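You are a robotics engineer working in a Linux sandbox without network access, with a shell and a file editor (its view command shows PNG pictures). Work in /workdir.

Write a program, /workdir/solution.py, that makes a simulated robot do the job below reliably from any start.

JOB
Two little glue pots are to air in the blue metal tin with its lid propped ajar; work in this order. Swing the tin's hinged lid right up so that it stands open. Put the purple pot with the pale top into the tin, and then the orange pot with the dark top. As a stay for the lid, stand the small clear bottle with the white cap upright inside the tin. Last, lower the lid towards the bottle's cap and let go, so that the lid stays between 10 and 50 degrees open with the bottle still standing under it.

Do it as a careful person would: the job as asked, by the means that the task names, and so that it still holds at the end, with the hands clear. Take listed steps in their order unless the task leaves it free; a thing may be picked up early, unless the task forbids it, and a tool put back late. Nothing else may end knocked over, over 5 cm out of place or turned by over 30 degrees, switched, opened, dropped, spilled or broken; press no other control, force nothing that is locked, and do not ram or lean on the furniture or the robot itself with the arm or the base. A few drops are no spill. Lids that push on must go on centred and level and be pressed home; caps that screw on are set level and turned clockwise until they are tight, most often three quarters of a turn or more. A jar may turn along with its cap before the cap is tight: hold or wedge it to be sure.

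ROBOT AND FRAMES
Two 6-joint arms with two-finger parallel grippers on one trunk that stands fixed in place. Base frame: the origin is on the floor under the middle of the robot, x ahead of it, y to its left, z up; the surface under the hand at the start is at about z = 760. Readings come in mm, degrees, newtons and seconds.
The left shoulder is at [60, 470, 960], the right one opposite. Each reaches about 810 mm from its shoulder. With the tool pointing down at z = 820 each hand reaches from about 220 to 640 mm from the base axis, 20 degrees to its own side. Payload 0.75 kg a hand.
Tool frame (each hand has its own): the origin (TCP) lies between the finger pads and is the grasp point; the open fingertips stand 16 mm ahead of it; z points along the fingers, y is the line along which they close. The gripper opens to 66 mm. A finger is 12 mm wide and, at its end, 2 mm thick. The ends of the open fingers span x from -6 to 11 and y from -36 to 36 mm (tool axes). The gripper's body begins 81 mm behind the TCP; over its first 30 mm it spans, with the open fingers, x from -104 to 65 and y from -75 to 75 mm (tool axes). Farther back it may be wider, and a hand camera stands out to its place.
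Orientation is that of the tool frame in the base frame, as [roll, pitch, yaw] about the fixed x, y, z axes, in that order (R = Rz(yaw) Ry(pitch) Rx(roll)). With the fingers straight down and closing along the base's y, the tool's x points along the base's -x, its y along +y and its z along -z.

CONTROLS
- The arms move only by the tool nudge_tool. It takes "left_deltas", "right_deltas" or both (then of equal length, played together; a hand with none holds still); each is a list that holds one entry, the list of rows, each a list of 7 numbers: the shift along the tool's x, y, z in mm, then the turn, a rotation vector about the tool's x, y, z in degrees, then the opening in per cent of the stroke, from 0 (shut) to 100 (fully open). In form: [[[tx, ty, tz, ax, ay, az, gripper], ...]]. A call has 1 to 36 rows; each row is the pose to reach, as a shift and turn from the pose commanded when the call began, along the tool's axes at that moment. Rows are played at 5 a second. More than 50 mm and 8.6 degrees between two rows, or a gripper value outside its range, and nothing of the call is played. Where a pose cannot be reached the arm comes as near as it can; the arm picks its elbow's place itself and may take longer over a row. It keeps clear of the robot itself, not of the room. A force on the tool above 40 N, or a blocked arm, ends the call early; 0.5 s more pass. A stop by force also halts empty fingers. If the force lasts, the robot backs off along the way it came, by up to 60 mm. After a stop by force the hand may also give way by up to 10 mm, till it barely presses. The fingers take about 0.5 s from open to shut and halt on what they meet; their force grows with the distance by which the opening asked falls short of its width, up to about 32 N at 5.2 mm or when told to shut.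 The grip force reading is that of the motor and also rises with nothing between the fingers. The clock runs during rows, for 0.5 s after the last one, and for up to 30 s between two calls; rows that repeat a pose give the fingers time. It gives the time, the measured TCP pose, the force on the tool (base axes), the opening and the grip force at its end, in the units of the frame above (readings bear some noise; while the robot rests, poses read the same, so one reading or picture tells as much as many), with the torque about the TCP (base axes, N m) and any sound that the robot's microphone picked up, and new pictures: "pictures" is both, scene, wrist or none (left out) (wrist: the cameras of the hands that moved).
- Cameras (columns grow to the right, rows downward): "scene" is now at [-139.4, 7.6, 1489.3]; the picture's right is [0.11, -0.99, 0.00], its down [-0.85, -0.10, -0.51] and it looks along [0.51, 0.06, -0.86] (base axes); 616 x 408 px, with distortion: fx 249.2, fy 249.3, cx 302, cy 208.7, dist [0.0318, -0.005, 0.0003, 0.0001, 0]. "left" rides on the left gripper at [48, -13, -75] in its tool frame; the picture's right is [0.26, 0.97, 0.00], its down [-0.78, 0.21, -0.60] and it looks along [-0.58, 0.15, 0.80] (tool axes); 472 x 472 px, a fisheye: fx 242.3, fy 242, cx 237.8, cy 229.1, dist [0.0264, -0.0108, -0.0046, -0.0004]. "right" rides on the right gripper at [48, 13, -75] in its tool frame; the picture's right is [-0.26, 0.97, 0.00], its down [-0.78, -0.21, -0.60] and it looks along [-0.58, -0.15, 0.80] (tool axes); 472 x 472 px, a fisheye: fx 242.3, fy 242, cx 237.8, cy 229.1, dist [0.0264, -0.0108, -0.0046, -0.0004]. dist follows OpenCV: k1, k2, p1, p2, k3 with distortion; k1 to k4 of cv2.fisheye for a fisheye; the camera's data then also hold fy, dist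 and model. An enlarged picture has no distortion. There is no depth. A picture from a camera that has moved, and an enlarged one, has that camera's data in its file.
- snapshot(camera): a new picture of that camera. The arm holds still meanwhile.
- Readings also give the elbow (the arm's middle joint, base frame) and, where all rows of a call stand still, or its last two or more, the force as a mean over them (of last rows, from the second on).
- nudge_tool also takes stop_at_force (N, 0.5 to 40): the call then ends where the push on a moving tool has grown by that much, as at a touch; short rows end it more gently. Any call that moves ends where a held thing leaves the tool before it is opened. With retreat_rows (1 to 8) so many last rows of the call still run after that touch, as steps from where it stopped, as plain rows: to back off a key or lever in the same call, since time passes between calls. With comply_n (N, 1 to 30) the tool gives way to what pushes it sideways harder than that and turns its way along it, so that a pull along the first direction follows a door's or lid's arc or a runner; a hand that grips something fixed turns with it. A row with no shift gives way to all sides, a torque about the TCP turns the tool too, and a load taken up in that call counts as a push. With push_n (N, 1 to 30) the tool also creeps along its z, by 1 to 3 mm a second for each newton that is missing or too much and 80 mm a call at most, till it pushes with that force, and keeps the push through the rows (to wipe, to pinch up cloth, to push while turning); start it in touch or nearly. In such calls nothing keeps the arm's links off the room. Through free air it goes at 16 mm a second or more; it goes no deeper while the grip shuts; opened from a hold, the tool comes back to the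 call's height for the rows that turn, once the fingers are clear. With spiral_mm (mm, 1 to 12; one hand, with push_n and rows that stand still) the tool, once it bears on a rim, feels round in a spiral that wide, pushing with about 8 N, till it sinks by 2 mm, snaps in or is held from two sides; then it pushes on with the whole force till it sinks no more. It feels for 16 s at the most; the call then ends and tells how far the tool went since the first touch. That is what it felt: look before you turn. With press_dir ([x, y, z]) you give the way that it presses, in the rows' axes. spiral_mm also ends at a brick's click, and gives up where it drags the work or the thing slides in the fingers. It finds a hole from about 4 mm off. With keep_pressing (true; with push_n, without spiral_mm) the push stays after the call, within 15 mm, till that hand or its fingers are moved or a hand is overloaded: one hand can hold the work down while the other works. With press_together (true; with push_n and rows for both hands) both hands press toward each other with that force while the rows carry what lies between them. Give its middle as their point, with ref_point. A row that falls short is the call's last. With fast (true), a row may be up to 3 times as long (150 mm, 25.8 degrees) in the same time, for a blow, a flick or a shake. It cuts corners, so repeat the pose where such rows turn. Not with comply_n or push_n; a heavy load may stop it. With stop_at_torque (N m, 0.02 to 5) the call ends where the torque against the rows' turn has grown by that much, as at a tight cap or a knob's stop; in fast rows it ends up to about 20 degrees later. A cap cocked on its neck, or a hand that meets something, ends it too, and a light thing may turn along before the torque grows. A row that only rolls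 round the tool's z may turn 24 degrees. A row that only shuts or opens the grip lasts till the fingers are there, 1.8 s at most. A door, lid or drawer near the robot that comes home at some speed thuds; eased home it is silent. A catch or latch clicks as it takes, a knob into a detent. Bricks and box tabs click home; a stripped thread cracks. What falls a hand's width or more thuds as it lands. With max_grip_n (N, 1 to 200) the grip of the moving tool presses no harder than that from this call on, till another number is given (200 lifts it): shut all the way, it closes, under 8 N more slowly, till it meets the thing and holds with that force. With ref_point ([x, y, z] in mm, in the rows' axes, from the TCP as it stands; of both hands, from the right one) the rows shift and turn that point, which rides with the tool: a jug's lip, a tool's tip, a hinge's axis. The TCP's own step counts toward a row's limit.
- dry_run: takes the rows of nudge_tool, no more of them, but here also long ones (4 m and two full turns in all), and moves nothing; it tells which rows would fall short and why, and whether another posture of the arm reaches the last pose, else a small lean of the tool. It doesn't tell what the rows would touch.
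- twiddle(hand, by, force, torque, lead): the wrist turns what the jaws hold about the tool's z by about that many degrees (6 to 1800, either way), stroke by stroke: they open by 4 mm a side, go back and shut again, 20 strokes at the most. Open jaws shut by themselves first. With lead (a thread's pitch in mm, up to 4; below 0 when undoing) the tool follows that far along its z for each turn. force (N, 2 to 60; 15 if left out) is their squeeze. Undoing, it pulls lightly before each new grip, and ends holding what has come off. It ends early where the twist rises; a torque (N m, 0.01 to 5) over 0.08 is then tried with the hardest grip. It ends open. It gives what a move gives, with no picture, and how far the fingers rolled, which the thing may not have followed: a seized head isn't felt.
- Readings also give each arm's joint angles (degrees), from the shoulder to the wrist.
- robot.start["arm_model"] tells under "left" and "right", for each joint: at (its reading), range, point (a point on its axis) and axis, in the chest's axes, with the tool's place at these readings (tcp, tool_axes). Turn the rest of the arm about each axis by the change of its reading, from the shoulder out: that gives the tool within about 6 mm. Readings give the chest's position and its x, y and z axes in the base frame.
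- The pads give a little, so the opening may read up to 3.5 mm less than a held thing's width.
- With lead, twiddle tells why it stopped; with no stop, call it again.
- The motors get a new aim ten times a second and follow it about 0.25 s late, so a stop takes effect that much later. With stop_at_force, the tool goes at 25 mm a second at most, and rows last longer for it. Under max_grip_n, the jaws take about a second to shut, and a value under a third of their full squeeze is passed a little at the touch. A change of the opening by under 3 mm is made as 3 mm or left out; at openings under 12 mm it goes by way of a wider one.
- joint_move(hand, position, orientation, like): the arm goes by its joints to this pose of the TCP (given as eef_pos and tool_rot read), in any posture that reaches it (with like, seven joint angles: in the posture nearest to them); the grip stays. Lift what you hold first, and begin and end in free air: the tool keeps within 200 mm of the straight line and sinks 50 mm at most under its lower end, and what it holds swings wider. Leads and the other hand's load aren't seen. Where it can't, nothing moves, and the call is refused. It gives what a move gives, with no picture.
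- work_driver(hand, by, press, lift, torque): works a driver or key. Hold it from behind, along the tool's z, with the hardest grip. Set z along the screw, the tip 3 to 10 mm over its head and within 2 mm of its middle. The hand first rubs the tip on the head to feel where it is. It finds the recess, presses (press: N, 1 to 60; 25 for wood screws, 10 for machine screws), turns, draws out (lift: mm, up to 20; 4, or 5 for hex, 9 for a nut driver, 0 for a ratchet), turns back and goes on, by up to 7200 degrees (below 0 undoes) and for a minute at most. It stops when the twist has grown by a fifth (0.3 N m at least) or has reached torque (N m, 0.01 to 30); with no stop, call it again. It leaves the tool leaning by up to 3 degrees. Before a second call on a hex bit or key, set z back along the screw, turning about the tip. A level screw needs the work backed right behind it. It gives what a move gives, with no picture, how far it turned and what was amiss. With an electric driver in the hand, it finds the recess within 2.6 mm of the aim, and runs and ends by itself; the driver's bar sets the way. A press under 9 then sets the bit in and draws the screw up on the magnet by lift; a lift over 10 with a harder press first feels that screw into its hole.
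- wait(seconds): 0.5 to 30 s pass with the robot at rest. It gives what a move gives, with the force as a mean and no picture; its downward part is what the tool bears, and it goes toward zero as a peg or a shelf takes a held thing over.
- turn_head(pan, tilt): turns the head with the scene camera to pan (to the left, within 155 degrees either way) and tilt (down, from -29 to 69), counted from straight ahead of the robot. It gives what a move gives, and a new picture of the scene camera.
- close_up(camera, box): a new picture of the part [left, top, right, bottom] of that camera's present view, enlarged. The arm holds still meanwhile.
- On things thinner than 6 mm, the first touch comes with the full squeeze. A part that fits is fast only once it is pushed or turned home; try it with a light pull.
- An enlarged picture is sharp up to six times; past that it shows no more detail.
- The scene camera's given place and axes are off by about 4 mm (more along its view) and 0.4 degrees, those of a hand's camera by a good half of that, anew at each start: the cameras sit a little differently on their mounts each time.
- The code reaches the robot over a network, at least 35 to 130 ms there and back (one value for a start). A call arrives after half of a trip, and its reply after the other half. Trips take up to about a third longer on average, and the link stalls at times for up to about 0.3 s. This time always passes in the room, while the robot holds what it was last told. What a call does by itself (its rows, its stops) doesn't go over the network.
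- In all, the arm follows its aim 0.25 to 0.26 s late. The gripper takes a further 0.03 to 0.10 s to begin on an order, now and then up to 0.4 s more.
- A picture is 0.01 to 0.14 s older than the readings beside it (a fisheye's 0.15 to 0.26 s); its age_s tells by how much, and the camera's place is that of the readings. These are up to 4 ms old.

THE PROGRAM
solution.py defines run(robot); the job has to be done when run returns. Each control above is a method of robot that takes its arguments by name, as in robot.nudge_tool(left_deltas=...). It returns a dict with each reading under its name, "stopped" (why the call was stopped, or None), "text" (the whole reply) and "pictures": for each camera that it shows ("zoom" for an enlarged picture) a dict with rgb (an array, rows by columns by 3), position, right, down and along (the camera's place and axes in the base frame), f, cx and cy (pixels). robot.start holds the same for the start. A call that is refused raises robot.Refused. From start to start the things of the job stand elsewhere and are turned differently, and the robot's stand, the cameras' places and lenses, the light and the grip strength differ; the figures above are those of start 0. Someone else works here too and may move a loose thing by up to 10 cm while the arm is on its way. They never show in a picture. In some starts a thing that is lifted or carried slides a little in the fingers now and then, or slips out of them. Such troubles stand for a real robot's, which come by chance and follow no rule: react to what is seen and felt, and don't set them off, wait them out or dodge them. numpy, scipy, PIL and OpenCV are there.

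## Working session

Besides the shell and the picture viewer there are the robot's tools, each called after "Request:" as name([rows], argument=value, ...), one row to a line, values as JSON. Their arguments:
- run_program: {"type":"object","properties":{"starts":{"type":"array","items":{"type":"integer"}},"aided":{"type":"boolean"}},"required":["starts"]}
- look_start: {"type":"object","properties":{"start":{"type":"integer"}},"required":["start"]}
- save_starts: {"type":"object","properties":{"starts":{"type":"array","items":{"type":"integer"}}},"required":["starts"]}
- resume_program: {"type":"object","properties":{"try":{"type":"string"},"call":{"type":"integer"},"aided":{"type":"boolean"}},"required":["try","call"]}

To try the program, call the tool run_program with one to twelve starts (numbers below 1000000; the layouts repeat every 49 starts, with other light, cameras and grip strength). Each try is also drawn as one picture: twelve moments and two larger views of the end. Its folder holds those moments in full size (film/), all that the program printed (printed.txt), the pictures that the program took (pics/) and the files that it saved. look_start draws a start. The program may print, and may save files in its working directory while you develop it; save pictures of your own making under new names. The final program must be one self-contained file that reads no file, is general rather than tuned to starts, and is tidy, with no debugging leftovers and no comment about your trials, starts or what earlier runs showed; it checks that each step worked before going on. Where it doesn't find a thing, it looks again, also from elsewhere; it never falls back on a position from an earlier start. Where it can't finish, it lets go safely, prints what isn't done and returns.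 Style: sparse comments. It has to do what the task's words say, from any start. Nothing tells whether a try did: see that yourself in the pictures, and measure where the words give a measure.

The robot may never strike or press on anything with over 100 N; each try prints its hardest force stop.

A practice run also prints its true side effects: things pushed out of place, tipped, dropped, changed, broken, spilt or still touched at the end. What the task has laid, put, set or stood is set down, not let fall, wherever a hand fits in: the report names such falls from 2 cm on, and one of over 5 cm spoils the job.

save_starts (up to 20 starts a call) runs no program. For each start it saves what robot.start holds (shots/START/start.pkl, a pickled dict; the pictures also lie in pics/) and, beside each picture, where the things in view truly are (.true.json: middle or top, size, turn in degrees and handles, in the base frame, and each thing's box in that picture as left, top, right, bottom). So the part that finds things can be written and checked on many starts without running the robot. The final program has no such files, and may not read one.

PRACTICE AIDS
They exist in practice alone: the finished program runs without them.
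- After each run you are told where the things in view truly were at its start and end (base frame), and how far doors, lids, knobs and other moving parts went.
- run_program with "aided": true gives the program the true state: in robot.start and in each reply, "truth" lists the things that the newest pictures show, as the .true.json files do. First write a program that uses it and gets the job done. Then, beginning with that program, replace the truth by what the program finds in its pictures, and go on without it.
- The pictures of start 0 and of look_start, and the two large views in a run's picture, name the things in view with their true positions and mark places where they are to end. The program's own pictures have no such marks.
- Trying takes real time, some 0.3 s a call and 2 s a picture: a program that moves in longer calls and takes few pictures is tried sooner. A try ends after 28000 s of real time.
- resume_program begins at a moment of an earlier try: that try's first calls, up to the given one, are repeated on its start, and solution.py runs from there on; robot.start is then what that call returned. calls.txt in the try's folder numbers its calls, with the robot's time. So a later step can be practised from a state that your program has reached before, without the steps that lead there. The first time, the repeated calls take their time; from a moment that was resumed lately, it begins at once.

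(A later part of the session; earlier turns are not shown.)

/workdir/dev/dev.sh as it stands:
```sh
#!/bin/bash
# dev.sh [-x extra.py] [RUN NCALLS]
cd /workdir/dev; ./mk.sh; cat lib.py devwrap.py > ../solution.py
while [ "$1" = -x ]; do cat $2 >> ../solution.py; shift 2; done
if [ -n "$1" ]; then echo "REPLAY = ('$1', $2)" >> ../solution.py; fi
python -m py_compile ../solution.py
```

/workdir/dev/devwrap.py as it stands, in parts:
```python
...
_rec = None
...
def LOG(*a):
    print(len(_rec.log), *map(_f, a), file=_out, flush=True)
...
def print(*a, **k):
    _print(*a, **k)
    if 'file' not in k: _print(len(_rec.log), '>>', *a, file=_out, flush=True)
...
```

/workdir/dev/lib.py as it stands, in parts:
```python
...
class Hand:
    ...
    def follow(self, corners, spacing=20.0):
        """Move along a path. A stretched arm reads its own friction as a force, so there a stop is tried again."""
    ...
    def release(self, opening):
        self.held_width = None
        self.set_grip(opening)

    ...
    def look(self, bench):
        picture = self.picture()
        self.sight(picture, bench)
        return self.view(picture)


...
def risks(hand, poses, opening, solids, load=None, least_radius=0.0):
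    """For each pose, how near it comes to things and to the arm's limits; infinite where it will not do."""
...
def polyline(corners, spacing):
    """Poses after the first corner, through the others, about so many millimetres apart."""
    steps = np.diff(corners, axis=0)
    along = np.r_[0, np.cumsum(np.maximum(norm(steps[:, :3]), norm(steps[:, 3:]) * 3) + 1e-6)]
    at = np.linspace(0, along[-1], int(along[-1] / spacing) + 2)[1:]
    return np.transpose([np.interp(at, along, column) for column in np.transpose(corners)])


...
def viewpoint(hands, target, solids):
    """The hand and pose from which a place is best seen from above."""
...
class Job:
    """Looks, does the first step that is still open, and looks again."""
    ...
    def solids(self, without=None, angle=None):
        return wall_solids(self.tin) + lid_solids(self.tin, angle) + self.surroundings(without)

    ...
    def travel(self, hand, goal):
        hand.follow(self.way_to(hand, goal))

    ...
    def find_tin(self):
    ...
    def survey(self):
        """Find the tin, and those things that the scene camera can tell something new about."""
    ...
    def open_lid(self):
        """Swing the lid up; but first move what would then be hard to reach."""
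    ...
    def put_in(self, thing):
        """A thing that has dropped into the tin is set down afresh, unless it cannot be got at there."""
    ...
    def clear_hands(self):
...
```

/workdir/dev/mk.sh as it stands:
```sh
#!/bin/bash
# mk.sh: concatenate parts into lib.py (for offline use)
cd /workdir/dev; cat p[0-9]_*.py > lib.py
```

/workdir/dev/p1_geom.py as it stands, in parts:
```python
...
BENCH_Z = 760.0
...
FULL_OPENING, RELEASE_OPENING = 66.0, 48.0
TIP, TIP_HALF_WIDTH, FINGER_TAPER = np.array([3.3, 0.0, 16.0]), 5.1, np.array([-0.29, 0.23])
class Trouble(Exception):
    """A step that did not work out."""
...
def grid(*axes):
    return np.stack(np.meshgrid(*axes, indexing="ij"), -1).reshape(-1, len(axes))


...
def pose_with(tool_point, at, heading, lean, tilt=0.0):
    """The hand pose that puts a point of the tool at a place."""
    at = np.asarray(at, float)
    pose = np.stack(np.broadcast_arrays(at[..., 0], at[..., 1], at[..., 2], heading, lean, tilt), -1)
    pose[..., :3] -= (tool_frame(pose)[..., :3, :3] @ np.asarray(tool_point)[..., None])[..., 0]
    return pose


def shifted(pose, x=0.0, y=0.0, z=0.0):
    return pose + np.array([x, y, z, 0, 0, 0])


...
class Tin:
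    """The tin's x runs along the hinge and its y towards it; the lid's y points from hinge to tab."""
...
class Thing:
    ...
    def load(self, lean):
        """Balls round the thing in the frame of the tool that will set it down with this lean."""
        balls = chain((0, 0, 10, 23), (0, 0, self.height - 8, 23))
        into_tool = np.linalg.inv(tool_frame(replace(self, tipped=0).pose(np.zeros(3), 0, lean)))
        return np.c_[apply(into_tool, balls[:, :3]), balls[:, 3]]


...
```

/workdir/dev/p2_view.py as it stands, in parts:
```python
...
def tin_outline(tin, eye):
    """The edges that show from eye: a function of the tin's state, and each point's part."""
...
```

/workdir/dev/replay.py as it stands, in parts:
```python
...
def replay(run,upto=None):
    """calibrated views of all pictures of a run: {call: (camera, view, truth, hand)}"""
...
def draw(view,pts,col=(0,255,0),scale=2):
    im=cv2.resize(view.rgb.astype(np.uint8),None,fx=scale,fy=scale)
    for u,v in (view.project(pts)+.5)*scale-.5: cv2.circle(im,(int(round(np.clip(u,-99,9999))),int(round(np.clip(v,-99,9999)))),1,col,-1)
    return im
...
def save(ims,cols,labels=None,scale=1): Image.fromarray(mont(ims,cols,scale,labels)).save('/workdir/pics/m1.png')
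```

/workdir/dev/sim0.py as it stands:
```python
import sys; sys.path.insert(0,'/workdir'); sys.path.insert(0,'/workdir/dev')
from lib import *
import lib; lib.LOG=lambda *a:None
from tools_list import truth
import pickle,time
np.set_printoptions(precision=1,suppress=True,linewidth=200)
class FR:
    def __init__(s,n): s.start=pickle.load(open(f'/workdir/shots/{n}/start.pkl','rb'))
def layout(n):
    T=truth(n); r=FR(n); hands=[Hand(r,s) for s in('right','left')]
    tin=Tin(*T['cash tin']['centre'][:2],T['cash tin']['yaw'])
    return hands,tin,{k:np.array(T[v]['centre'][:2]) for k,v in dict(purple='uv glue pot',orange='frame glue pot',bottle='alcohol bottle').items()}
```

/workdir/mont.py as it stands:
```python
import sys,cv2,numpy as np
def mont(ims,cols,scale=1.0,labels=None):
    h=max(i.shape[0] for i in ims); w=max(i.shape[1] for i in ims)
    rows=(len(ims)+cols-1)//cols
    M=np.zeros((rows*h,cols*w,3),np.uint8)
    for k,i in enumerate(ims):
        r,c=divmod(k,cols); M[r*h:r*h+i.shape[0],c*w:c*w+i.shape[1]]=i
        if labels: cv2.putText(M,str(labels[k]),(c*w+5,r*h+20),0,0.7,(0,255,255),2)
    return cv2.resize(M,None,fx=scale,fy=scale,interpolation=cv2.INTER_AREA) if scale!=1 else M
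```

View /workdir/pics/m1.png

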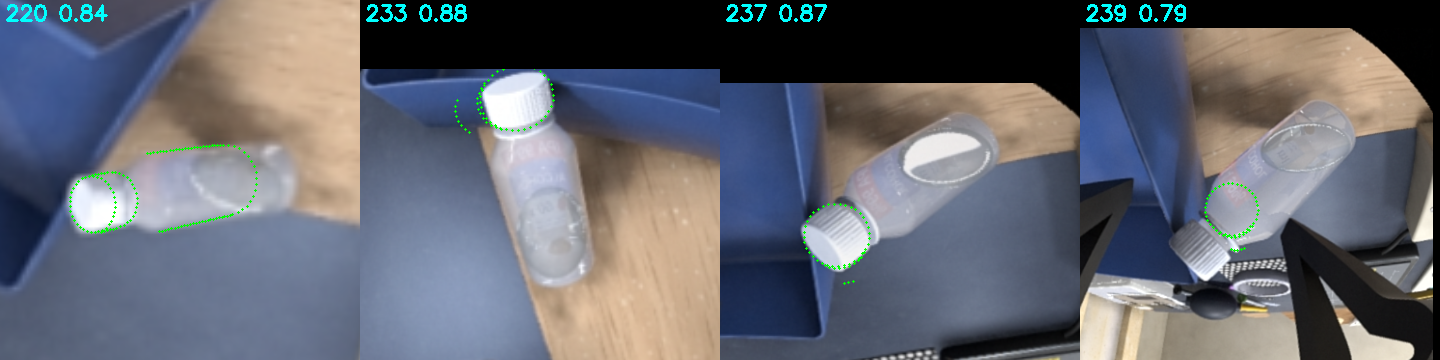

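```bash
cd /workdir/dev && cat > x_fallen.py <<'E'

# practice only: tip things over and take pictures of them
def _tip_over(self, hand, path, leave):
    thing, held = self.loads[hand]
    rng = np.random.default_rng(int(abs(self.tin.x) * 1000) + len(thing.name))
    line = polyline(path, 15)
    order = np.argsort(np.abs(np.arange(len(line)) - (len(line) - 1 if rng.random() < 0.45 else rng.uniform(0.15, 0.6) * len(line))))
    for k in order:
        for d in (75, -75, 60, -60, 45, -45):
            goal = shifted(line[k], z=15); goal[4] += d
            seg = polyline([line[k], goal], 10)
            if np.isfinite(risks(hand, seg, 50, self.solids(), thing.load(held))).all():
                hand.follow(line[:k + 1], 15); hand.follow([goal], 15)
                LOG("DROP", thing.name, k, len(line), d)
                hand.release(FULL_OPENING); self.loads.pop(hand)
                hand.follow([shifted(line[k], z=15)], 15)
                return
    raise Trouble("cannot tip")
def _work(self):
    self.survey()
    for _ in range(5):
        if self.tin.angle < 95:
            with suppress(Trouble): self.open_lid()
            self.clear_hands(); self.survey()
    Job.set_down = _tip_over
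    for thing in self.things:
        with suppress(Trouble):
            self.put_in(thing)
        self.clear_hands()
    self.find_tin(); LOG("VIEWS")
    for thing in self.things: thing.foot = None
    def visit(target, k):
        hand, pose = viewpoint(self.hands[::k], target, self.solids())
        if hand:
            self.travel(hand, pose); hand.look(self.bench)
        return hand
    last = None
    for dx, dy in (0, 0), (40, -190), (40, 190), (-170, 0), (0, -350), (0, 350):
        with suppress(Trouble):
            hand = visit(np.array([self.tin.x + dx, self.tin.y + dy, BENCH_Z]), 1)
            self.clear_hands()
    for name in ('uv glue pot', 'frame glue pot', 'alcohol bottle'):
        c = np.array(_rec.last[name][0], float); rng = np.random.default_rng(len(name))
        for hand in self.hands:
            heading, lean = grid(np.arange(0, 360, 15), [-42, -35, 0, 45]).T
            poses = shifted(pose_with(TIP, c, heading, lean), z=85 if c[2] < 800 else 60)
            ok = np.flatnonzero(risks(hand, poses, 66, self.solids(), None, 15) < 4)
            with suppress(Trouble):
                for k in rng.permutation(ok)[:2]:
                    self.travel(hand, poses[k]); hand.look(self.bench)
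            self.clear_hands()
Job.work = _work
E
./dev.sh -x x_fallen.py
```

```text
(no output)
```

Request:
run_program(starts=[213,222,215,217,219,223,226,228], aided=true)

```text
start 213: the program ran to its end; ended at 467 s after 194 calls; force stops 0; side effects: uv glue pot was dropped, not set down; uv glue pot was let fall 11 cm into its place; picture: runs/020_start213/film.png
truly, at the start (base frame, mm): cash tin lid middle [428.0, -61.0, 832.0], turned to -0.0 degrees (shut 0.0, open 105.0); uv glue pot middle [436.0, -333.0, 769.0], turned 94.0 degrees; cash tin middle [427.0, -60.0, 795.0], turned 56.0 degrees; frame glue pot middle [303.0, -276.0, 769.0], turned 89.0 degrees; alcohol bottle middle [404.0, 141.0, 808.0], turned 68.0 degrees; nylon spudger middle [330.0, 650.0, 762.0], turned 90.0 degrees; uv curing lamp plug middle [565.0, 520.0, 802.0], turned 90.0 degrees; opening pick middle [401.0, 650.0, 760.0], turned 90.0 degrees; wireless charging pad plug middle [565.0, 370.0, 802.0], turned 90.0 degrees
truly, at the end (base frame, mm): cash tin lid middle [319.0, -10.0, 916.0], turned to 105.0 degrees (shut 0.0, open 105.0); uv glue pot middle [511.0, -235.0, 769.0], turned -21.0 degrees; cash tin middle [408.0, -76.0, 795.0], turned 54.0 degrees; frame glue pot middle [499.0, -53.0, 781.0], turned 33.0 degrees; alcohol bottle middle [362.0, -91.0, 781.0], turned 40.0 degrees; nylon spudger middle [330.0, 650.0, 762.0], turned 90.0 degrees; opening pick middle [401.0, 650.0, 760.0], turned 90.0 degrees; uv curing lamp plug middle [565.0, 520.0, 802.0], turned 90.0 degrees; opening pick middle [401.0, 710.0, 760.0], turned 90.0 degrees; wireless charging pad plug middle [565.0, 370.0, 802.0], turned 90.0 degrees; steel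 screw dish middle [550.0, -400.0, 767.0], turned 90.0 degrees; ultrasonic bath plug middle [565.0, 710.0, 802.0], turned 90.0 degrees
truly, parts that move: cash tin lid turns from 0 (shut) to 105 (open) degrees: -0 at the start, -0 to 105 on the way, 105 at the end; parts box lid turns from 0 (shut) to 150 (open) degrees: -0 at the start, -0 to -0 on the way, -0 at the end; blower bulb slides from 0 (shut) to 14 (open) mm: -0 at the start, -0 to -0 on the way, -0 at the end; steel tweezers leg turns from 0 (shut) to 1 (open) degrees: -0 at the start, -0 to -0 on the way, -0 at the end; black swivel cap turns from 0 (shut) to 360 (open) degrees: -2.8 at the start, -2.8 to -2.8 on the way, -2.8 at the end; purple tweezers leg turns from 0 (shut) to 1 (open) degrees: -0 at the start, -0 to -0 on the way, -0 at the end; parts box latch turns from 0 (shut) to 80 (open) degrees: -0 at the start, -0 to -0 on the way, -0 at the end; curing lamp lid turns from 0 (shut) to 105 (open) degrees: -0 at the start, -0 to -0 on the way, -0 at the end
Not done: put the purple pot into the tin; put the orange pot into the tin; put the bottle into the tin; lower the lid onto the bottle.

start 222: the program ran to its end; ended at 479 s after 198 calls; force stops 0; side effects: uv glue pot was dropped, not set down; frame glue pot was dropped, not set down; uv glue pot was let fall 10 cm into its place; frame glue pot was let fall 10 cm into its place; picture: runs/020_start222/film.png
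truly, at the start (base frame, mm): cash tin lid middle [462.0, -14.0, 832.0], turned to -0.0 degrees (shut 0.0, open 105.0); uv glue pot middle [325.0, -300.0, 769.0], turned -100.0 degrees; cash tin middle [463.0, -15.0, 795.0], turned -143.0 degrees; frame glue pot middle [303.0, -208.0, 769.0], turned -2.0 degrees; alcohol bottle middle [406.0, 169.0, 808.0], turned -159.0 degrees; lid middle [406.0, 169.0, 852.0], turned -159.0 degrees
truly, at the end (base frame, mm): cash tin lid middle [513.0, -85.0, 916.0], turned to 105.0 degrees (shut 0.0, open 105.0); uv glue pot middle [257.0, -44.0, 769.0], turned 22.0 degrees; cash tin middle [446.0, 4.0, 795.0], turned -143.0 degrees; frame glue pot middle [293.0, -38.0, 769.0], turned -18.0 degrees; alcohol bottle middle [385.0, 140.0, 777.0], turned 49.0 degrees; uv curing lamp plug middle [565.0, 570.0, 802.0], turned 90.0 degrees; wireless charging pad plug middle [565.0, 420.0, 802.0], turned 90.0 degrees; nylon spudger middle [330.0, 700.0, 762.0], turned 90.0 degrees; opening pick middle [401.0, 700.0, 760.0], turned 90.0 degrees; opening pick middle [401.0, 760.0, 760.0], turned 90.0 degrees; screen heating plate plug middle [565.0, 270.0, 802.0], turned 90.0 degrees
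truly, parts that move: cash tin lid turns from 0 (shut) to 105 (open) degrees: -0 at the start, -0 to 105 on the way, 105 at the end; parts box lid turns from 0 (shut) to 150 (open) degrees: -0 at the start, -0 to -0 on the way, -0 at the end; purple tweezers leg turns from 0 (shut) to 1 (open) degrees: -0 at the start, -0 to -0 on the way, -0 at the end; blower bulb slides from 0 (shut) to 14 (open) mm: -0 at the start, -0 to -0 on the way, -0 at the end; black swivel cap turns from 0 (shut) to 360 (open) degrees: -2.8 at the start, -2.8 to -2.8 on the way, -2.8 at the end; parts box latch turns from 0 (shut) to 80 (open) degrees: -0 at the start, -0 to -0 on the way, -0 at the end; blue swivel cap turns from 0 (shut) to 360 (open) degrees: -1.7 at the start, -1.7 to -1.7 on the way, -1.7 at the end; curing lamp lid turns from 0 (shut) to 105 (open) degrees: -0 at the start, -0 to -0 on the way, -0 at the end
Not done: put the purple pot into the tin; put the orange pot into the tin; put the bottle into the tin; lower the lid onto the bottle.

start 215: the program ran to its end; ended at 407 s after 175 calls; force stops 0; side effects: frame glue pot was dropped, not set down; frame glue pot was let fall 9 cm into its place; picture: runs/020_start215/film.png
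truly, at the start (base frame, mm): cash tin lid middle [451.0, -58.0, 832.0], turned to -0.0 degrees (shut 0.0, open 105.0); uv glue pot middle [306.0, -269.0, 769.0], turned -3.0 degrees; cash tin middle [451.0, -57.0, 795.0], turned 13.0 degrees; frame glue pot middle [437.0, -209.0, 769.0], turned -94.0 degrees; alcohol bottle middle [407.0, 129.0, 808.0], turned -73.0 degrees; lid middle [407.0, 129.0, 852.0], turned -73.0 degrees; screen heating plate plug middle [565.0, 220.0, 802.0], turned 90.0 degrees
truly, at the end (base frame, mm): cash tin lid middle [380.0, 101.0, 916.0], turned to 105.0 degrees (shut 0.0, open 105.0); uv glue pot middle [626.0, -65.0, 777.0], turned 18.0 degrees; cash tin middle [404.0, -7.0, 795.0], turned 12.0 degrees; frame glue pot middle [319.0, -280.0, 769.0], turned 4.0 degrees; nylon spudger middle [330.0, 650.0, 762.0], turned 90.0 degrees; opening pick middle [402.0, 650.0, 760.0], turned 90.0 degrees; uv curing lamp plug middle [565.0, 520.0, 802.0], turned 90.0 degrees; opening pick middle [402.0, 710.0, 760.0], turned 90.0 degrees; wireless charging pad plug middle [565.0, 370.0, 802.0], turned 90.0 degrees; steel screw dish middle [550.0, -400.0, 767.0], turned 90.0 degrees; ultrasonic bath plug middle [565.0, 710.0, 802.0], turned 90.0 degrees
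truly, parts that move: cash tin lid turns from 0 (shut) to 105 (open) degrees: -0 at the start, -0 to 105 on the way, 105 at the end; parts box lid turns from 0 (shut) to 150 (open) degrees: -0 at the start, -0 to -0 on the way, -0 at the end; blower bulb slides from 0 (shut) to 14 (open) mm: -0 at the start, -0 to -0 on the way, -0 at the end; purple tweezers leg turns from 0 (shut) to 1 (open) degrees: -0 at the start, -0 to -0 on the way, -0 at the end; black swivel cap turns from 0 (shut) to 360 (open) degrees: -2.8 at the start, -2.8 to -2.8 on the way, -2.8 at the end; curing lamp lid turns from 0 (shut) to 105 (open) degrees: -0 at the start, -0 to -0 on the way, -0 at the end; parts box latch turns from 0 (shut) to 80 (open) degrees: -0 at the start, -0 to -0 on the way, -0 at the end; steel tweezers leg turns from 0 (shut) to 1 (open) degrees: -0 at the start, -0 to -0 on the way, -0 at the end
Not done: put the purple pot into the tin; put the orange pot into the tin; put the bottle into the tin; lower the lid onto the bottle.

start 217: the program ran to its end; ended at 453 s after 176 calls; force stops 0; side effects: uv glue pot was dropped, not set down; frame glue pot was dropped, not set down; uv glue pot was let fall 11 cm into its place; frame glue pot was let fall 8 cm into its place; picture: runs/020_start217/film.png
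truly, at the start (base frame, mm): cash tin lid middle [453.0, -88.0, 832.0], turned to -0.0 degrees (shut 0.0, open 105.0); uv glue pot middle [356.0, -408.0, 769.0], turned 11.0 degrees; cash tin middle [454.0, -88.0, 795.0], turned -85.0 degrees; frame glue pot middle [456.0, -298.0, 769.0], turned -147.0 degrees; alcohol bottle middle [403.0, 147.0, 808.0], turned 19.0 degrees; uv curing lamp plug middle [565.0, 520.0, 802.0], turned 90.0 degrees; wireless charging pad plug middle [565.0, 370.0, 802.0], turned 90.0 degrees; opening pick middle [401.0, 650.0, 760.0], turned 90.0 degrees; nylon spudger middle [330.0, 650.0, 762.0], turned 90.0 degrees; steel screw dish middle [550.0, -400.0, 767.0], turned 90.0 degrees; uv curing lamp cord middle [637.0, 485.0, 778.0]; lid middle [403.0, 147.0, 852.0], turned 19.0 degrees; ultrasonic bath plug middle [565.0, 710.0, 802.0], turned 90.0 degrees; opening pick middle [401.0, 710.0, 760.0], turned 90.0 degrees; screen heating plate plug middle [565.0, 220.0, 802.0], turned 90.0 degrees; wireless charging pad cord middle [638.0, 334.0, 778.0]
truly, at the end (base frame, mm): cash tin lid middle [564.0, -79.0, 916.0], turned to 105.0 degrees (shut 0.0, open 105.0); uv glue pot middle [422.0, -160.0, 773.0], turned -53.0 degrees; cash tin middle [454.0, -88.0, 795.0], turned -85.0 degrees; frame glue pot middle [470.0, -38.0, 773.0], turned -132.0 degrees; alcohol bottle middle [404.0, 89.0, 777.0], turned 47.0 degrees; nylon spudger middle [330.0, 650.0, 762.0], turned 90.0 degrees; opening pick middle [401.0, 650.0, 760.0], turned 90.0 degrees; uv curing lamp plug middle [565.0, 520.0, 802.0], turned 90.0 degrees; opening pick middle [401.0, 710.0, 760.0], turned 90.0 degrees; wireless charging pad plug middle [565.0,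 370.0, 802.0], turned 90.0 degrees; steel screw dish middle [550.0, -400.0, 767.0], turned 90.0 degrees; ultrasonic bath plug middle [565.0, 710.0, 802.0], turned 90.0 degrees
truly, parts that move: cash tin lid turns from 0 (shut) to 105 (open) degrees: -0 at the start, -0 to 105 on the way, 105 at the end; parts box lid turns from 0 (shut) to 150 (open) degrees: -0 at the start, -0 to -0 on the way, -0 at the end; blower bulb slides from 0 (shut) to 14 (open) mm: -0 at the start, -0 to -0 on the way, -0 at the end; parts box latch turns from 0 (shut) to 80 (open) degrees: -0 at the start, -0 to -0 on the way, -0 at the end; purple tweezers leg turns from 0 (shut) to 1 (open) degrees: -0 at the start, -0 to -0 on the way, -0 at the end; curing lamp lid turns from 0 (shut) to 105 (open) degrees: -0 at the start, -0 to -0 on the way, -0 at the end; black swivel cap turns from 0 (shut) to 360 (open) degrees: -2.8 at the start, -2.8 to -2.8 on the way, -2.8 at the end
Not done: put the purple pot into the tin; put the orange pot into the tin; put the bottle into the tin; lower the lid onto the bottle.

start 219: the program ran to its end; ended at 615 s after 253 calls; force stops 0; side effects: uv glue pot was let fall 4 cm into its place; picture: runs/020_start219/film.png
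truly, at the start (base frame, mm): cash tin lid middle [423.0, -25.0, 832.0], turned to -0.0 degrees (shut 0.0, open 105.0); uv glue pot middle [344.0, -313.0, 769.0], turned 164.0 degrees; cash tin middle [423.0, -24.0, 795.0], turned -10.0 degrees; frame glue pot middle [481.0, -301.0, 769.0], turned -72.0 degrees; alcohol bottle middle [384.0, 130.0, 808.0], turned 168.0 degrees; lid middle [384.0, 130.0, 852.0], turned 168.0 degrees; screen heating plate plug middle [565.0, 220.0, 802.0], turned 90.0 degrees
truly, at the end (base frame, mm): cash tin lid middle [356.0, 55.0, 832.0], turned to -0.0 degrees (shut 0.0, open 105.0); uv glue pot middle [397.0, 57.0, 842.0], turned 178.0 degrees; cash tin middle [356.0, 56.0, 795.0], turned -13.0 degrees; frame glue pot middle [411.0, 109.0, 842.0], turned 22.0 degrees; alcohol bottle middle [319.0, 7.0, 850.0], turned 84.0 degrees; nylon spudger middle [330.0, 650.0, 762.0], turned 90.0 degrees; opening pick middle [402.0, 650.0, 760.0], turned 90.0 degrees; uv curing lamp plug middle [565.0, 520.0, 802.0], turned 90.0 degrees; wireless charging pad plug middle [565.0, 370.0, 802.0], turned 90.0 degrees; opening pick middle [402.0, 710.0, 760.0], turned 90.0 degrees; steel screw dish middle [550.0, -400.0, 767.0], turned 90.0 degrees; ultrasonic bath plug middle [565.0, 710.0, 802.0], turned 90.0 degrees
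truly, parts that move: cash tin lid turns from 0 (shut) to 105 (open) degrees: -0 at the start, -0 to -0 on the way, -0 at the end; parts box lid turns from 0 (shut) to 150 (open) degrees: -0 at the start, -0 to -0 on the way, -0 at the end; curing lamp lid turns from 0 (shut) to 105 (open) degrees: -0 at the start, -0 to -0 on the way, -0 at the end; black swivel cap turns from 0 (shut) to 360 (open) degrees: -2.8 at the start, -2.8 to -2.8 on the way, -2.8 at the end; blower bulb slides from 0 (shut) to 14 (open) mm: -0 at the start, -0 to -0 on the way, -0 at the end; purple tweezers leg turns from 0 (shut) to 1 (open) degrees: -0 at the start, -0 to -0 on the way, -0 at the end
Not done: open the lid; put the purple pot into the tin; put the orange pot into the tin; put the bottle into the tin; lower the lid onto the bottle.

start 223: the program ran to its end; ended at 438 s after 171 calls; force stops 0; side effects: uv glue pot on the floor; frame glue pot was dropped, not set down; frame glue pot was let fall 11 cm into its place; picture: runs/020_start223/film.png
truly, at the start (base frame, mm): cash tin lid middle [457.0, -95.0, 832.0], turned to -0.0 degrees (shut 0.0, open 105.0); uv glue pot middle [323.0, -239.0, 769.0], turned 63.0 degrees; cash tin middle [457.0, -96.0, 795.0], turned 170.0 degrees; frame glue pot middle [386.0, -354.0, 769.0], turned 135.0 degrees; alcohol bottle middle [419.0, 131.0, 808.0], turned 32.0 degrees; lid middle [419.0, 131.0, 852.0], turned 31.0 degrees; screen heating plate plug middle [565.0, 220.0, 802.0], turned 90.0 degrees
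truly, at the end (base frame, mm): cash tin lid middle [439.0, -206.0, 916.0], turned to 105.0 degrees (shut 0.0, open 105.0); cash tin middle [457.0, -97.0, 795.0], turned 171.0 degrees; frame glue pot middle [292.0, -232.0, 769.0], turned -69.0 degrees; alcohol bottle middle [401.0, 110.0, 777.0], turned 26.0 degrees; nylon spudger middle [330.0, 650.0, 762.0], turned 90.0 degrees; opening pick middle [402.0, 650.0, 760.0], turned 90.0 degrees; uv curing lamp plug middle [565.0, 520.0, 802.0], turned 90.0 degrees; opening pick middle [402.0, 710.0, 760.0], turned 90.0 degrees; wireless charging pad plug middle [565.0, 370.0, 802.0], turned 90.0 degrees; steel screw dish middle [550.0, -400.0, 767.0], turned 90.0 degrees; ultrasonic bath plug middle [565.0, 710.0, 802.0], turned 90.0 degrees
truly, parts that move: cash tin lid turns from 0 (shut) to 105 (open) degrees: -0 at the start, -0 to 105 on the way, 105 at the end; parts box lid turns from 0 (shut) to 150 (open) degrees: -0 at the start, -0 to -0 on the way, -0 at the end; blower bulb slides from 0 (shut) to 14 (open) mm: -0 at the start, -0 to -0 on the way, -0 at the end; purple tweezers leg turns from 0 (shut) to 1 (open) degrees: -0 at the start, -0 to -0 on the way, -0 at the end; steel tweezers leg turns from 0 (shut) to 1 (open) degrees: -0 at the start, -0 to -0 on the way, -0 at the end; parts box latch turns from 0 (shut) to 80 (open) degrees: -0 at the start, -0 to -0 on the way, -0 at the end; cracked black phone side key slides from 0 (shut) to 1 (open) mm: -0 at the start, -0 to -0 on the way, -0 at the end; white phone side key slides from 0 (shut) to 1 (open) mm: -0 at the start, -0 to -0 on the way, -0 at the end
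Not done: put the purple pot into the tin; put the orange pot into the tin; put the bottle into the tin; lower the lid onto the bottle.

start 226: the program ran to its end; ended at 407 s after 160 calls; force stops 0; side effects: alcohol bottle is still touched; uv glue pot was dropped, not set down; frame glue pot was dropped, not set down; uv glue pot was let fall 10 cm into its place; frame glue pot was let fall 12 cm into its place; picture: runs/020_start226/film.png
truly, at the start (base frame, mm): cash tin lid middle [439.0, -113.0, 832.0], turned to -0.0 degrees (shut 0.0, open 105.0); uv glue pot middle [245.0, -301.0, 769.0], turned 167.0 degrees; cash tin middle [438.0, -112.0, 795.0], turned 36.0 degrees; frame glue pot middle [325.0, -329.0, 769.0], turned -163.0 degrees; alcohol bottle middle [388.0, 119.0, 808.0], turned -18.0 degrees; lid middle [388.0, 119.0, 852.0], turned -18.0 degrees; steel screw dish middle [550.0, -400.0, 767.0], turned 90.0 degrees; screen heating plate plug middle [565.0, 220.0, 802.0], turned 90.0 degrees
truly, at the end (base frame, mm): cash tin lid middle [373.0, -22.0, 916.0], turned to 105.0 degrees (shut 0.0, open 105.0); uv glue pot middle [303.0, -197.0, 769.0], turned -78.0 degrees; cash tin middle [438.0, -112.0, 795.0], turned 36.0 degrees; frame glue pot middle [259.0, -391.0, 769.0], turned -131.0 degrees; alcohol bottle middle [223.0, 36.0, 775.0], turned -73.0 degrees; nylon spudger middle [330.0, 650.0, 762.0], turned 90.0 degrees; opening pick middle [401.0, 650.0, 760.0], turned 90.0 degrees; uv curing lamp plug middle [565.0, 520.0, 802.0], turned 90.0 degrees; wireless charging pad plug middle [565.0, 370.0, 802.0], turned 90.0 degrees; opening pick middle [401.0, 710.0, 760.0], turned 90.0 degrees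; steel screw dish middle [550.0, -400.0, 767.0], turned 90.0 degrees; ultrasonic bath plug middle [565.0, 710.0, 802.0], turned 90.0 degrees
truly, parts that move: cash tin lid turns from 0 (shut) to 105 (open) degrees: -0 at the start, -0 to 105 on the way, 105 at the end; parts box lid turns from 0 (shut) to 150 (open) degrees: -0 at the start, -0 to -0 on the way, -0 at the end; blower bulb slides from 0 (shut) to 14 (open) mm: -0 at the start, -0 to -0 on the way, -0 at the end; purple tweezers leg turns from 0 (shut) to 1 (open) degrees: -0 at the start, -0 to -0 on the way, -0 at the end; parts box latch turns from 0 (shut) to 80 (open) degrees: -0 at the start, -0 to -0 on the way, -0 at the end
Not done: put the purple pot into the tin; put the orange pot into the tin; put the bottle into the tin; lower the lid onto the bottle.

start 228: the program ran to its end; ended at 470 s after 175 calls; force stops 0; side effects: uv glue pot was dropped, not set down; frame glue pot was dropped, not set down; uv glue pot was let fall 11 cm into its place; frame glue pot was let fall 11 cm into its place; picture: runs/020_start228/film.png
truly, at the start (base frame, mm): cash tin lid middle [429.0, -183.0, 832.0], turned to -0.0 degrees (shut 0.0, open 105.0); uv glue pot middle [326.0, -468.0, 769.0], turned -69.0 degrees; cash tin middle [429.0, -184.0, 795.0], turned 165.0 degrees; frame glue pot middle [389.0, -455.0, 769.0], turned 88.0 degrees; alcohol bottle middle [411.0, 27.0, 808.0], turned -61.0 degrees; nylon spudger middle [330.0, 550.0, 762.0], turned 90.0 degrees; opening pick middle [402.0, 550.0, 760.0], turned 90.0 degrees; opening pick middle [402.0, 610.0, 760.0], turned 90.0 degrees; uv curing lamp plug middle [565.0, 420.0, 802.0], turned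 90.0 degrees
truly, at the end (base frame, mm): cash tin lid middle [391.0, -364.0, 916.0], turned to 105.0 degrees (shut 0.0, open 105.0); uv glue pot middle [354.0, -290.0, 773.0], turned -43.0 degrees; cash tin middle [420.0, -257.0, 795.0], turned 165.0 degrees; frame glue pot middle [349.0, -181.0, 773.0], turned -118.0 degrees; alcohol bottle middle [411.0, 27.0, 808.0], turned -61.0 degrees; nylon spudger middle [330.0, 550.0, 762.0], turned 90.0 degrees; opening pick middle [402.0, 550.0, 760.0], turned 90.0 degrees; opening pick middle [402.0, 610.0, 760.0], turned 90.0 degrees; uv curing lamp plug middle [565.0, 420.0, 802.0], turned 90.0 degrees; ultrasonic bath plug middle [565.0, 610.0, 802.0], turned 90.0 degrees; steel screw dish middle [550.0, -500.0, 767.0], turned 90.0 degrees; glue spreader middle [430.0, 760.0, 763.0], turned 90.0 degrees
truly, parts that move: cash tin lid turns from 0 (shut) to 105 (open) degrees: -0 at the start, -0 to 105 on the way, 105 at the end; parts box lid turns from 0 (shut) to 150 (open) degrees: -0 at the start, -0 to -0 on the way, -0 at the end; purple tweezers leg turns from 0 (shut) to 1 (open) degrees: -0 at the start, -0 to -0 on the way, -0 at the end; blower bulb slides from 0 (shut) to 14 (open) mm: -0 at the start, -0 to -0 on the way, -0 at the end; black swivel cap turns from 0 (shut) to 360 (open) degrees: -2.8 at the start, -2.8 to -2.8 on the way, -2.8 at the end
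Not done: put the purple pot into the tin; put the orange pot into the tin; put the bottle into the tin; lower the lid onto the bottle.
```

```bash
cd /workdir/runs && grep -vE "spot|T (uv|frame|alc)" 020_start219/log.txt | cut -c1-170 | head -48; for s in 213 222; do grep -E "T cash tin|swing|at tab| lid " 020_start$s/log.txt | cut -c1-120 | head -16; done
```

```text
1   T cash tin lid -0.00
1   T cash tin [423.0, -24.0, 795.0] -10.00 0
41 scene tin Tin(427.0,-19.3,-9.2,0.0) 1.00
45 carry bottle left 5.23 [386.5 131.1 821.  -75.    0.    0. ] [397.3 278.4 821.  -45.    0.    0. ] 2 898.75
47 fit bottle 0.88 [385.9 133.8 760. ] 0.00 0.27
49 fit bottle 0.97 [385.6 133.8 760. ] 0.00 2.79
50 at thing [ 0.1 -0.2 -0.7]
52 width 32.80
56 at floor [-0.7  0.3 -0.5] 32.80
60 fit bottle 0.85 [396.1 280.2 760. ] 0.00 -54.70
63 scene tin Tin(427.1,-19.1,-9.2,0.0) 1.05
66 swing right 1 -0.00 [60. 60. 60. 60. 60. 60. 60. 60.] 0.75
68 wrist tin Tin(425.3,-25.5,-9.5,0.0) 0.90 all=0.65
69   T cash tin [365.0, 54.0, 795.0] -10.00 0
70 wrist tin Tin(425.2,-24.7,-9.6,0.0) 4.06 all=0.59
71 at tab [-0.8  0.4 -0.9]
79 scene tin Tin(410.0,-25.2,-10.0,7.0) 0.24
80 scene tin Tin(368.6,58.6,-9.6,0.0) 0.97
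83 swing right 1 -0.00 [60. 64. 68. 72. 72. 72. 72. 72.] 0.96
85 wrist tin Tin(366.3,54.4,-9.7,0.0) 0.75 all=0.76
87 wrist tin Tin(363.3,55.4,-10.0,-0.0) 0.33 all=0.93
88 at tab [1.  0.4 0.6]
89   T cash tin [364.0, 54.0, 795.0] -11.00 0
90   # nudge_tool ['heard: thud', 'stopped in row 10 (right hand): the held thing left the tool; the commanded pose is now the measured one']
90   T cash tin [363.0, 55.0, 795.0] -11.00 0
97 scene tin Tin(366.2,59.4,-10.4,0.0) 1.04
100 swing right 1 -0.00 [56. 64. 68. 72. 72. 72. 72. 72.] 0.98
102 wrist tin Tin(364.3,55.6,-10.6,0.0) 0.99 all=0.81
104 wrist tin Tin(358.7,56.5,-10.9,0.0) 0.87 all=0.97
105 at tab [0.2 0.5 0.9]
106   T cash tin [360.0, 55.0, 795.0] -12.00 0
107   # nudge_tool ['heard: thud', 'stopped in row 8 (right hand): the held thing left the tool; the commanded pose is now the measured one']
107   T cash tin [360.0, 56.0, 795.0] -12.00 0
114 scene tin Tin(362.8,60.2,-11.5,0.0) 1.05
117 swing right 1 -0.00 [56. 60. 68. 72. 72. 72. 72. 72.] 1.02
119 wrist tin Tin(360.3,57.0,-11.6,0.0) 1.21 all=0.80
121 wrist tin Tin(354.7,57.9,-12.1,0.0) 0.74 all=0.94
122 at tab [0.7 0.9 0.6]
123   T cash tin [357.0, 57.0, 795.0] -13.00 0
124   # nudge_tool ['stopped in row 3 (right hand): the held thing left the tool; the commanded pose is now the measured one']
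124   T cash tin [356.0, 56.0, 795.0] -13.00 0
131 scene tin Tin(359.4,60.5,-12.7,0.0) 1.04
134 carry purple pot right 4.35 [ 351.1 -308.   780.9   30.    10.     0. ] [378.6  39.2 784.9  45.   10.    0. ] 4 909.69
139 at thing [-0.3 -0.6 -0. ]
140 width 32.20
144 DROP purple pot 24 25 60
149 carry orange pot right 7.90 [ 486.1 -294.8  781.1   30.    20.     0. ] [381.4  55.5 785.1  30.   20.    0. ] 4 901.15
154 at thing [-1.3  0.7 -0.9]
1   T cash tin lid -0.00
1   T cash tin [427.0, -60.0, 795.0] 56.00 0
44 swing right -1 4.00 [0.] 9.19
54 swing right -1 4.00 [0.] 9.20
64 swing right -1 4.00 [0.] 9.20
70 at tab [ 0.2 -0.6 -0.3]
71   T cash tin lid 0.50
72   T cash tin lid -0.00
72   T cash tin [412.0, -76.0, 795.0] 54.00 0
80 swing right 1 -4.00 [20. 16.  4.  4.  4. 16. 32. 44.] 1.73
85 at tab [-1.   0.1 -1. ]
86   T cash tin [413.0, -76.0, 795.0] 54.00 0
87   T cash tin lid 52.30
87   T cash tin [411.0, -76.0, 795.0] 53.00 0
88   T cash tin lid 103.10
88   T cash tin [408.0, -76.0, 795.0] 54.00 0
1   T cash tin lid -0.00
1   T cash tin [463.0, -15.0, 795.0] -143.00 0
46 swing left 1 0.00 [16.] 5.95
51 at tab [0.4 0.2 0.2]
53   T cash tin [447.0, 3.0, 795.0] -143.00 0
61 swing left 1 0.00 [12. 16. 16. 24. 32. 40. 52. 64.] 1.18
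66 at tab [ 0.1  0.2 -0.1]
67   T cash tin [447.0, 2.0, 795.0] -143.00 0
68   T cash tin lid 52.70
68   T cash tin [447.0, 3.0, 795.0] -143.00 0
69   T cash tin lid 105.00
69   T cash tin [446.0, 3.0, 795.0] -143.00 0
69 lid 104.00 [-0.3 -0.6  1.2] 50.00
88   T cash tin [446.0, 4.0, 795.0] -143.00 0
198 >> Not done: put the purple pot into the tin; put the orange pot into the tin; put the bottle into the tin; lower th
```

```bash
cd /workdir/dev && python - <<'E'
from replay import *
V=replay('020_start219',125)
ims=[];lab=[]
for i,t in ((68,Tin(425.3,-25.5,-9.5)),(70,Tin(425.2,-24.7,-9.6)),(85,Tin(366.3,54.4,-9.7)),(87,Tin(363.3,55.4,-10.0)),(102,Tin(364.3,55.6,-10.6)),(104,Tin(358.7,56.5,-10.9))):
    cam,v,T,h=V[i]; print(i,h.error,len(h.sightings),h.joints)
    v.rgb=v.rgb*(0.6+0.4*v.clear[...,None])
    ims.append(draw(v,tin_outline(t,v.eye)[0](t)[0],scale=1.1)); lab.append(str(i))
save(ims,3,lab)
E
```

```text
68 [ 0.8  0.   0.1 -0.9 -2.6  1.8 -0.9  1.7 -0.1 -0.1  0.2  0. ] 8 [  21.7   23.5  122.8   98.8   50.5 -142.5]
70 [ 0.8 -0.1  0.3 -0.9 -2.7  1.8 -0.5  2.   0.1 -0.1  0.2  0. ] 8 [  25.7   28.5  119.   103.7   48.5 -144.7]
85 [ 0.8 -0.1  0.3 -0.9 -2.7  1.8 -0.5  2.   0.1 -0.1  0.2  0. ] 8 [  38.6   22.7  125.1  117.7   42.1 -148.6]
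87 [ 0.8 -0.1  0.3 -0.9 -2.7  1.8 -0.5  2.   0.1 -0.1  0.2  0. ] 8 [  42.    28.4  119.9  122.4   40.9 -150.7]
102 [ 0.8 -0.1  0.3 -0.9 -2.7  1.8 -0.5  2.   0.1 -0.1  0.2  0. ] 8 [  40.6   20.3  124.3  113.3   36.3 -141.9]
104 [ 0.8 -0.1  0.3 -0.9 -2.7  1.8 -0.5  2.   0.1 -0.1  0.2  0. ] 8 [  43.5   26.5  119.   117.6   35.1 -144.2]
```

View /workdir/pics/m1.png

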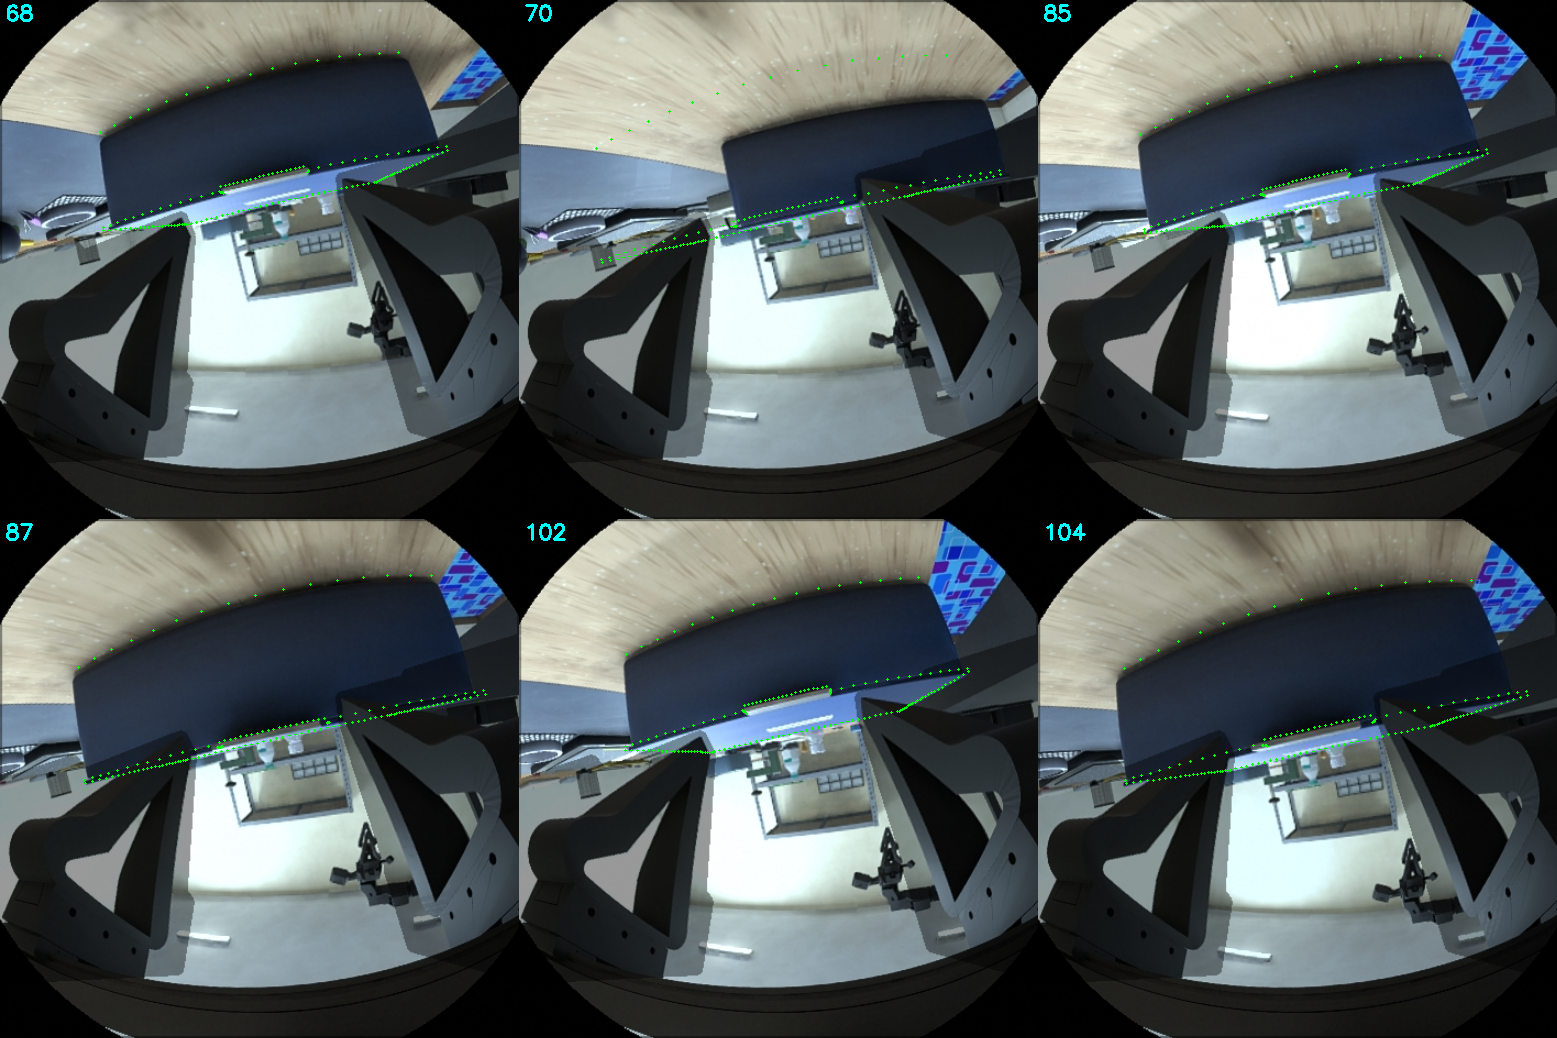

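```bash
cd /workdir/dev; ls; wc -l p*.py
```

```text
a1.py
a2.py
a3.py
a4.py
a5.py
a6.py
bak1
base0.py
data.py
dev.sh
devwrap.py
e1.py
e2.py
e3.py
e4.py
e5.py
e6.py
e7.py
ed.py
f1.py
f2.py
f3.py
f4.py
f5.py
f6.py
g1.py
g2.py
g3.py
g4.py
g5.py
kin0.py
lib.py
mk.sh
mkset.py
old_p5_v1.txt
p1_geom.py
p2_view.py
p3_robot.py
p4_plan.py
p5_job.py
plot.py
reg0.py
replay.py
sets
show.py
sim0.py
sl.py
sw.py
sw2.py
t1.py
t10.py
t11.py
t12.py
t13.py
t14.py
t15.py
t16.py
t17.py
t18.py
t19.py
t2.py
t20.py
t21.py
t3.py
t4.py
t5.py
t6.py
t7.py
t8.py
t9.py
v1.py
v2.py
x_drop.py
x_drop1.py
x_fallen.py
  270 p1_geom.py
  457 p2_view.py
  279 p3_robot.py
  313 p4_plan.py
  433 p5_job.py
   17 plot.py
 1769 total
```

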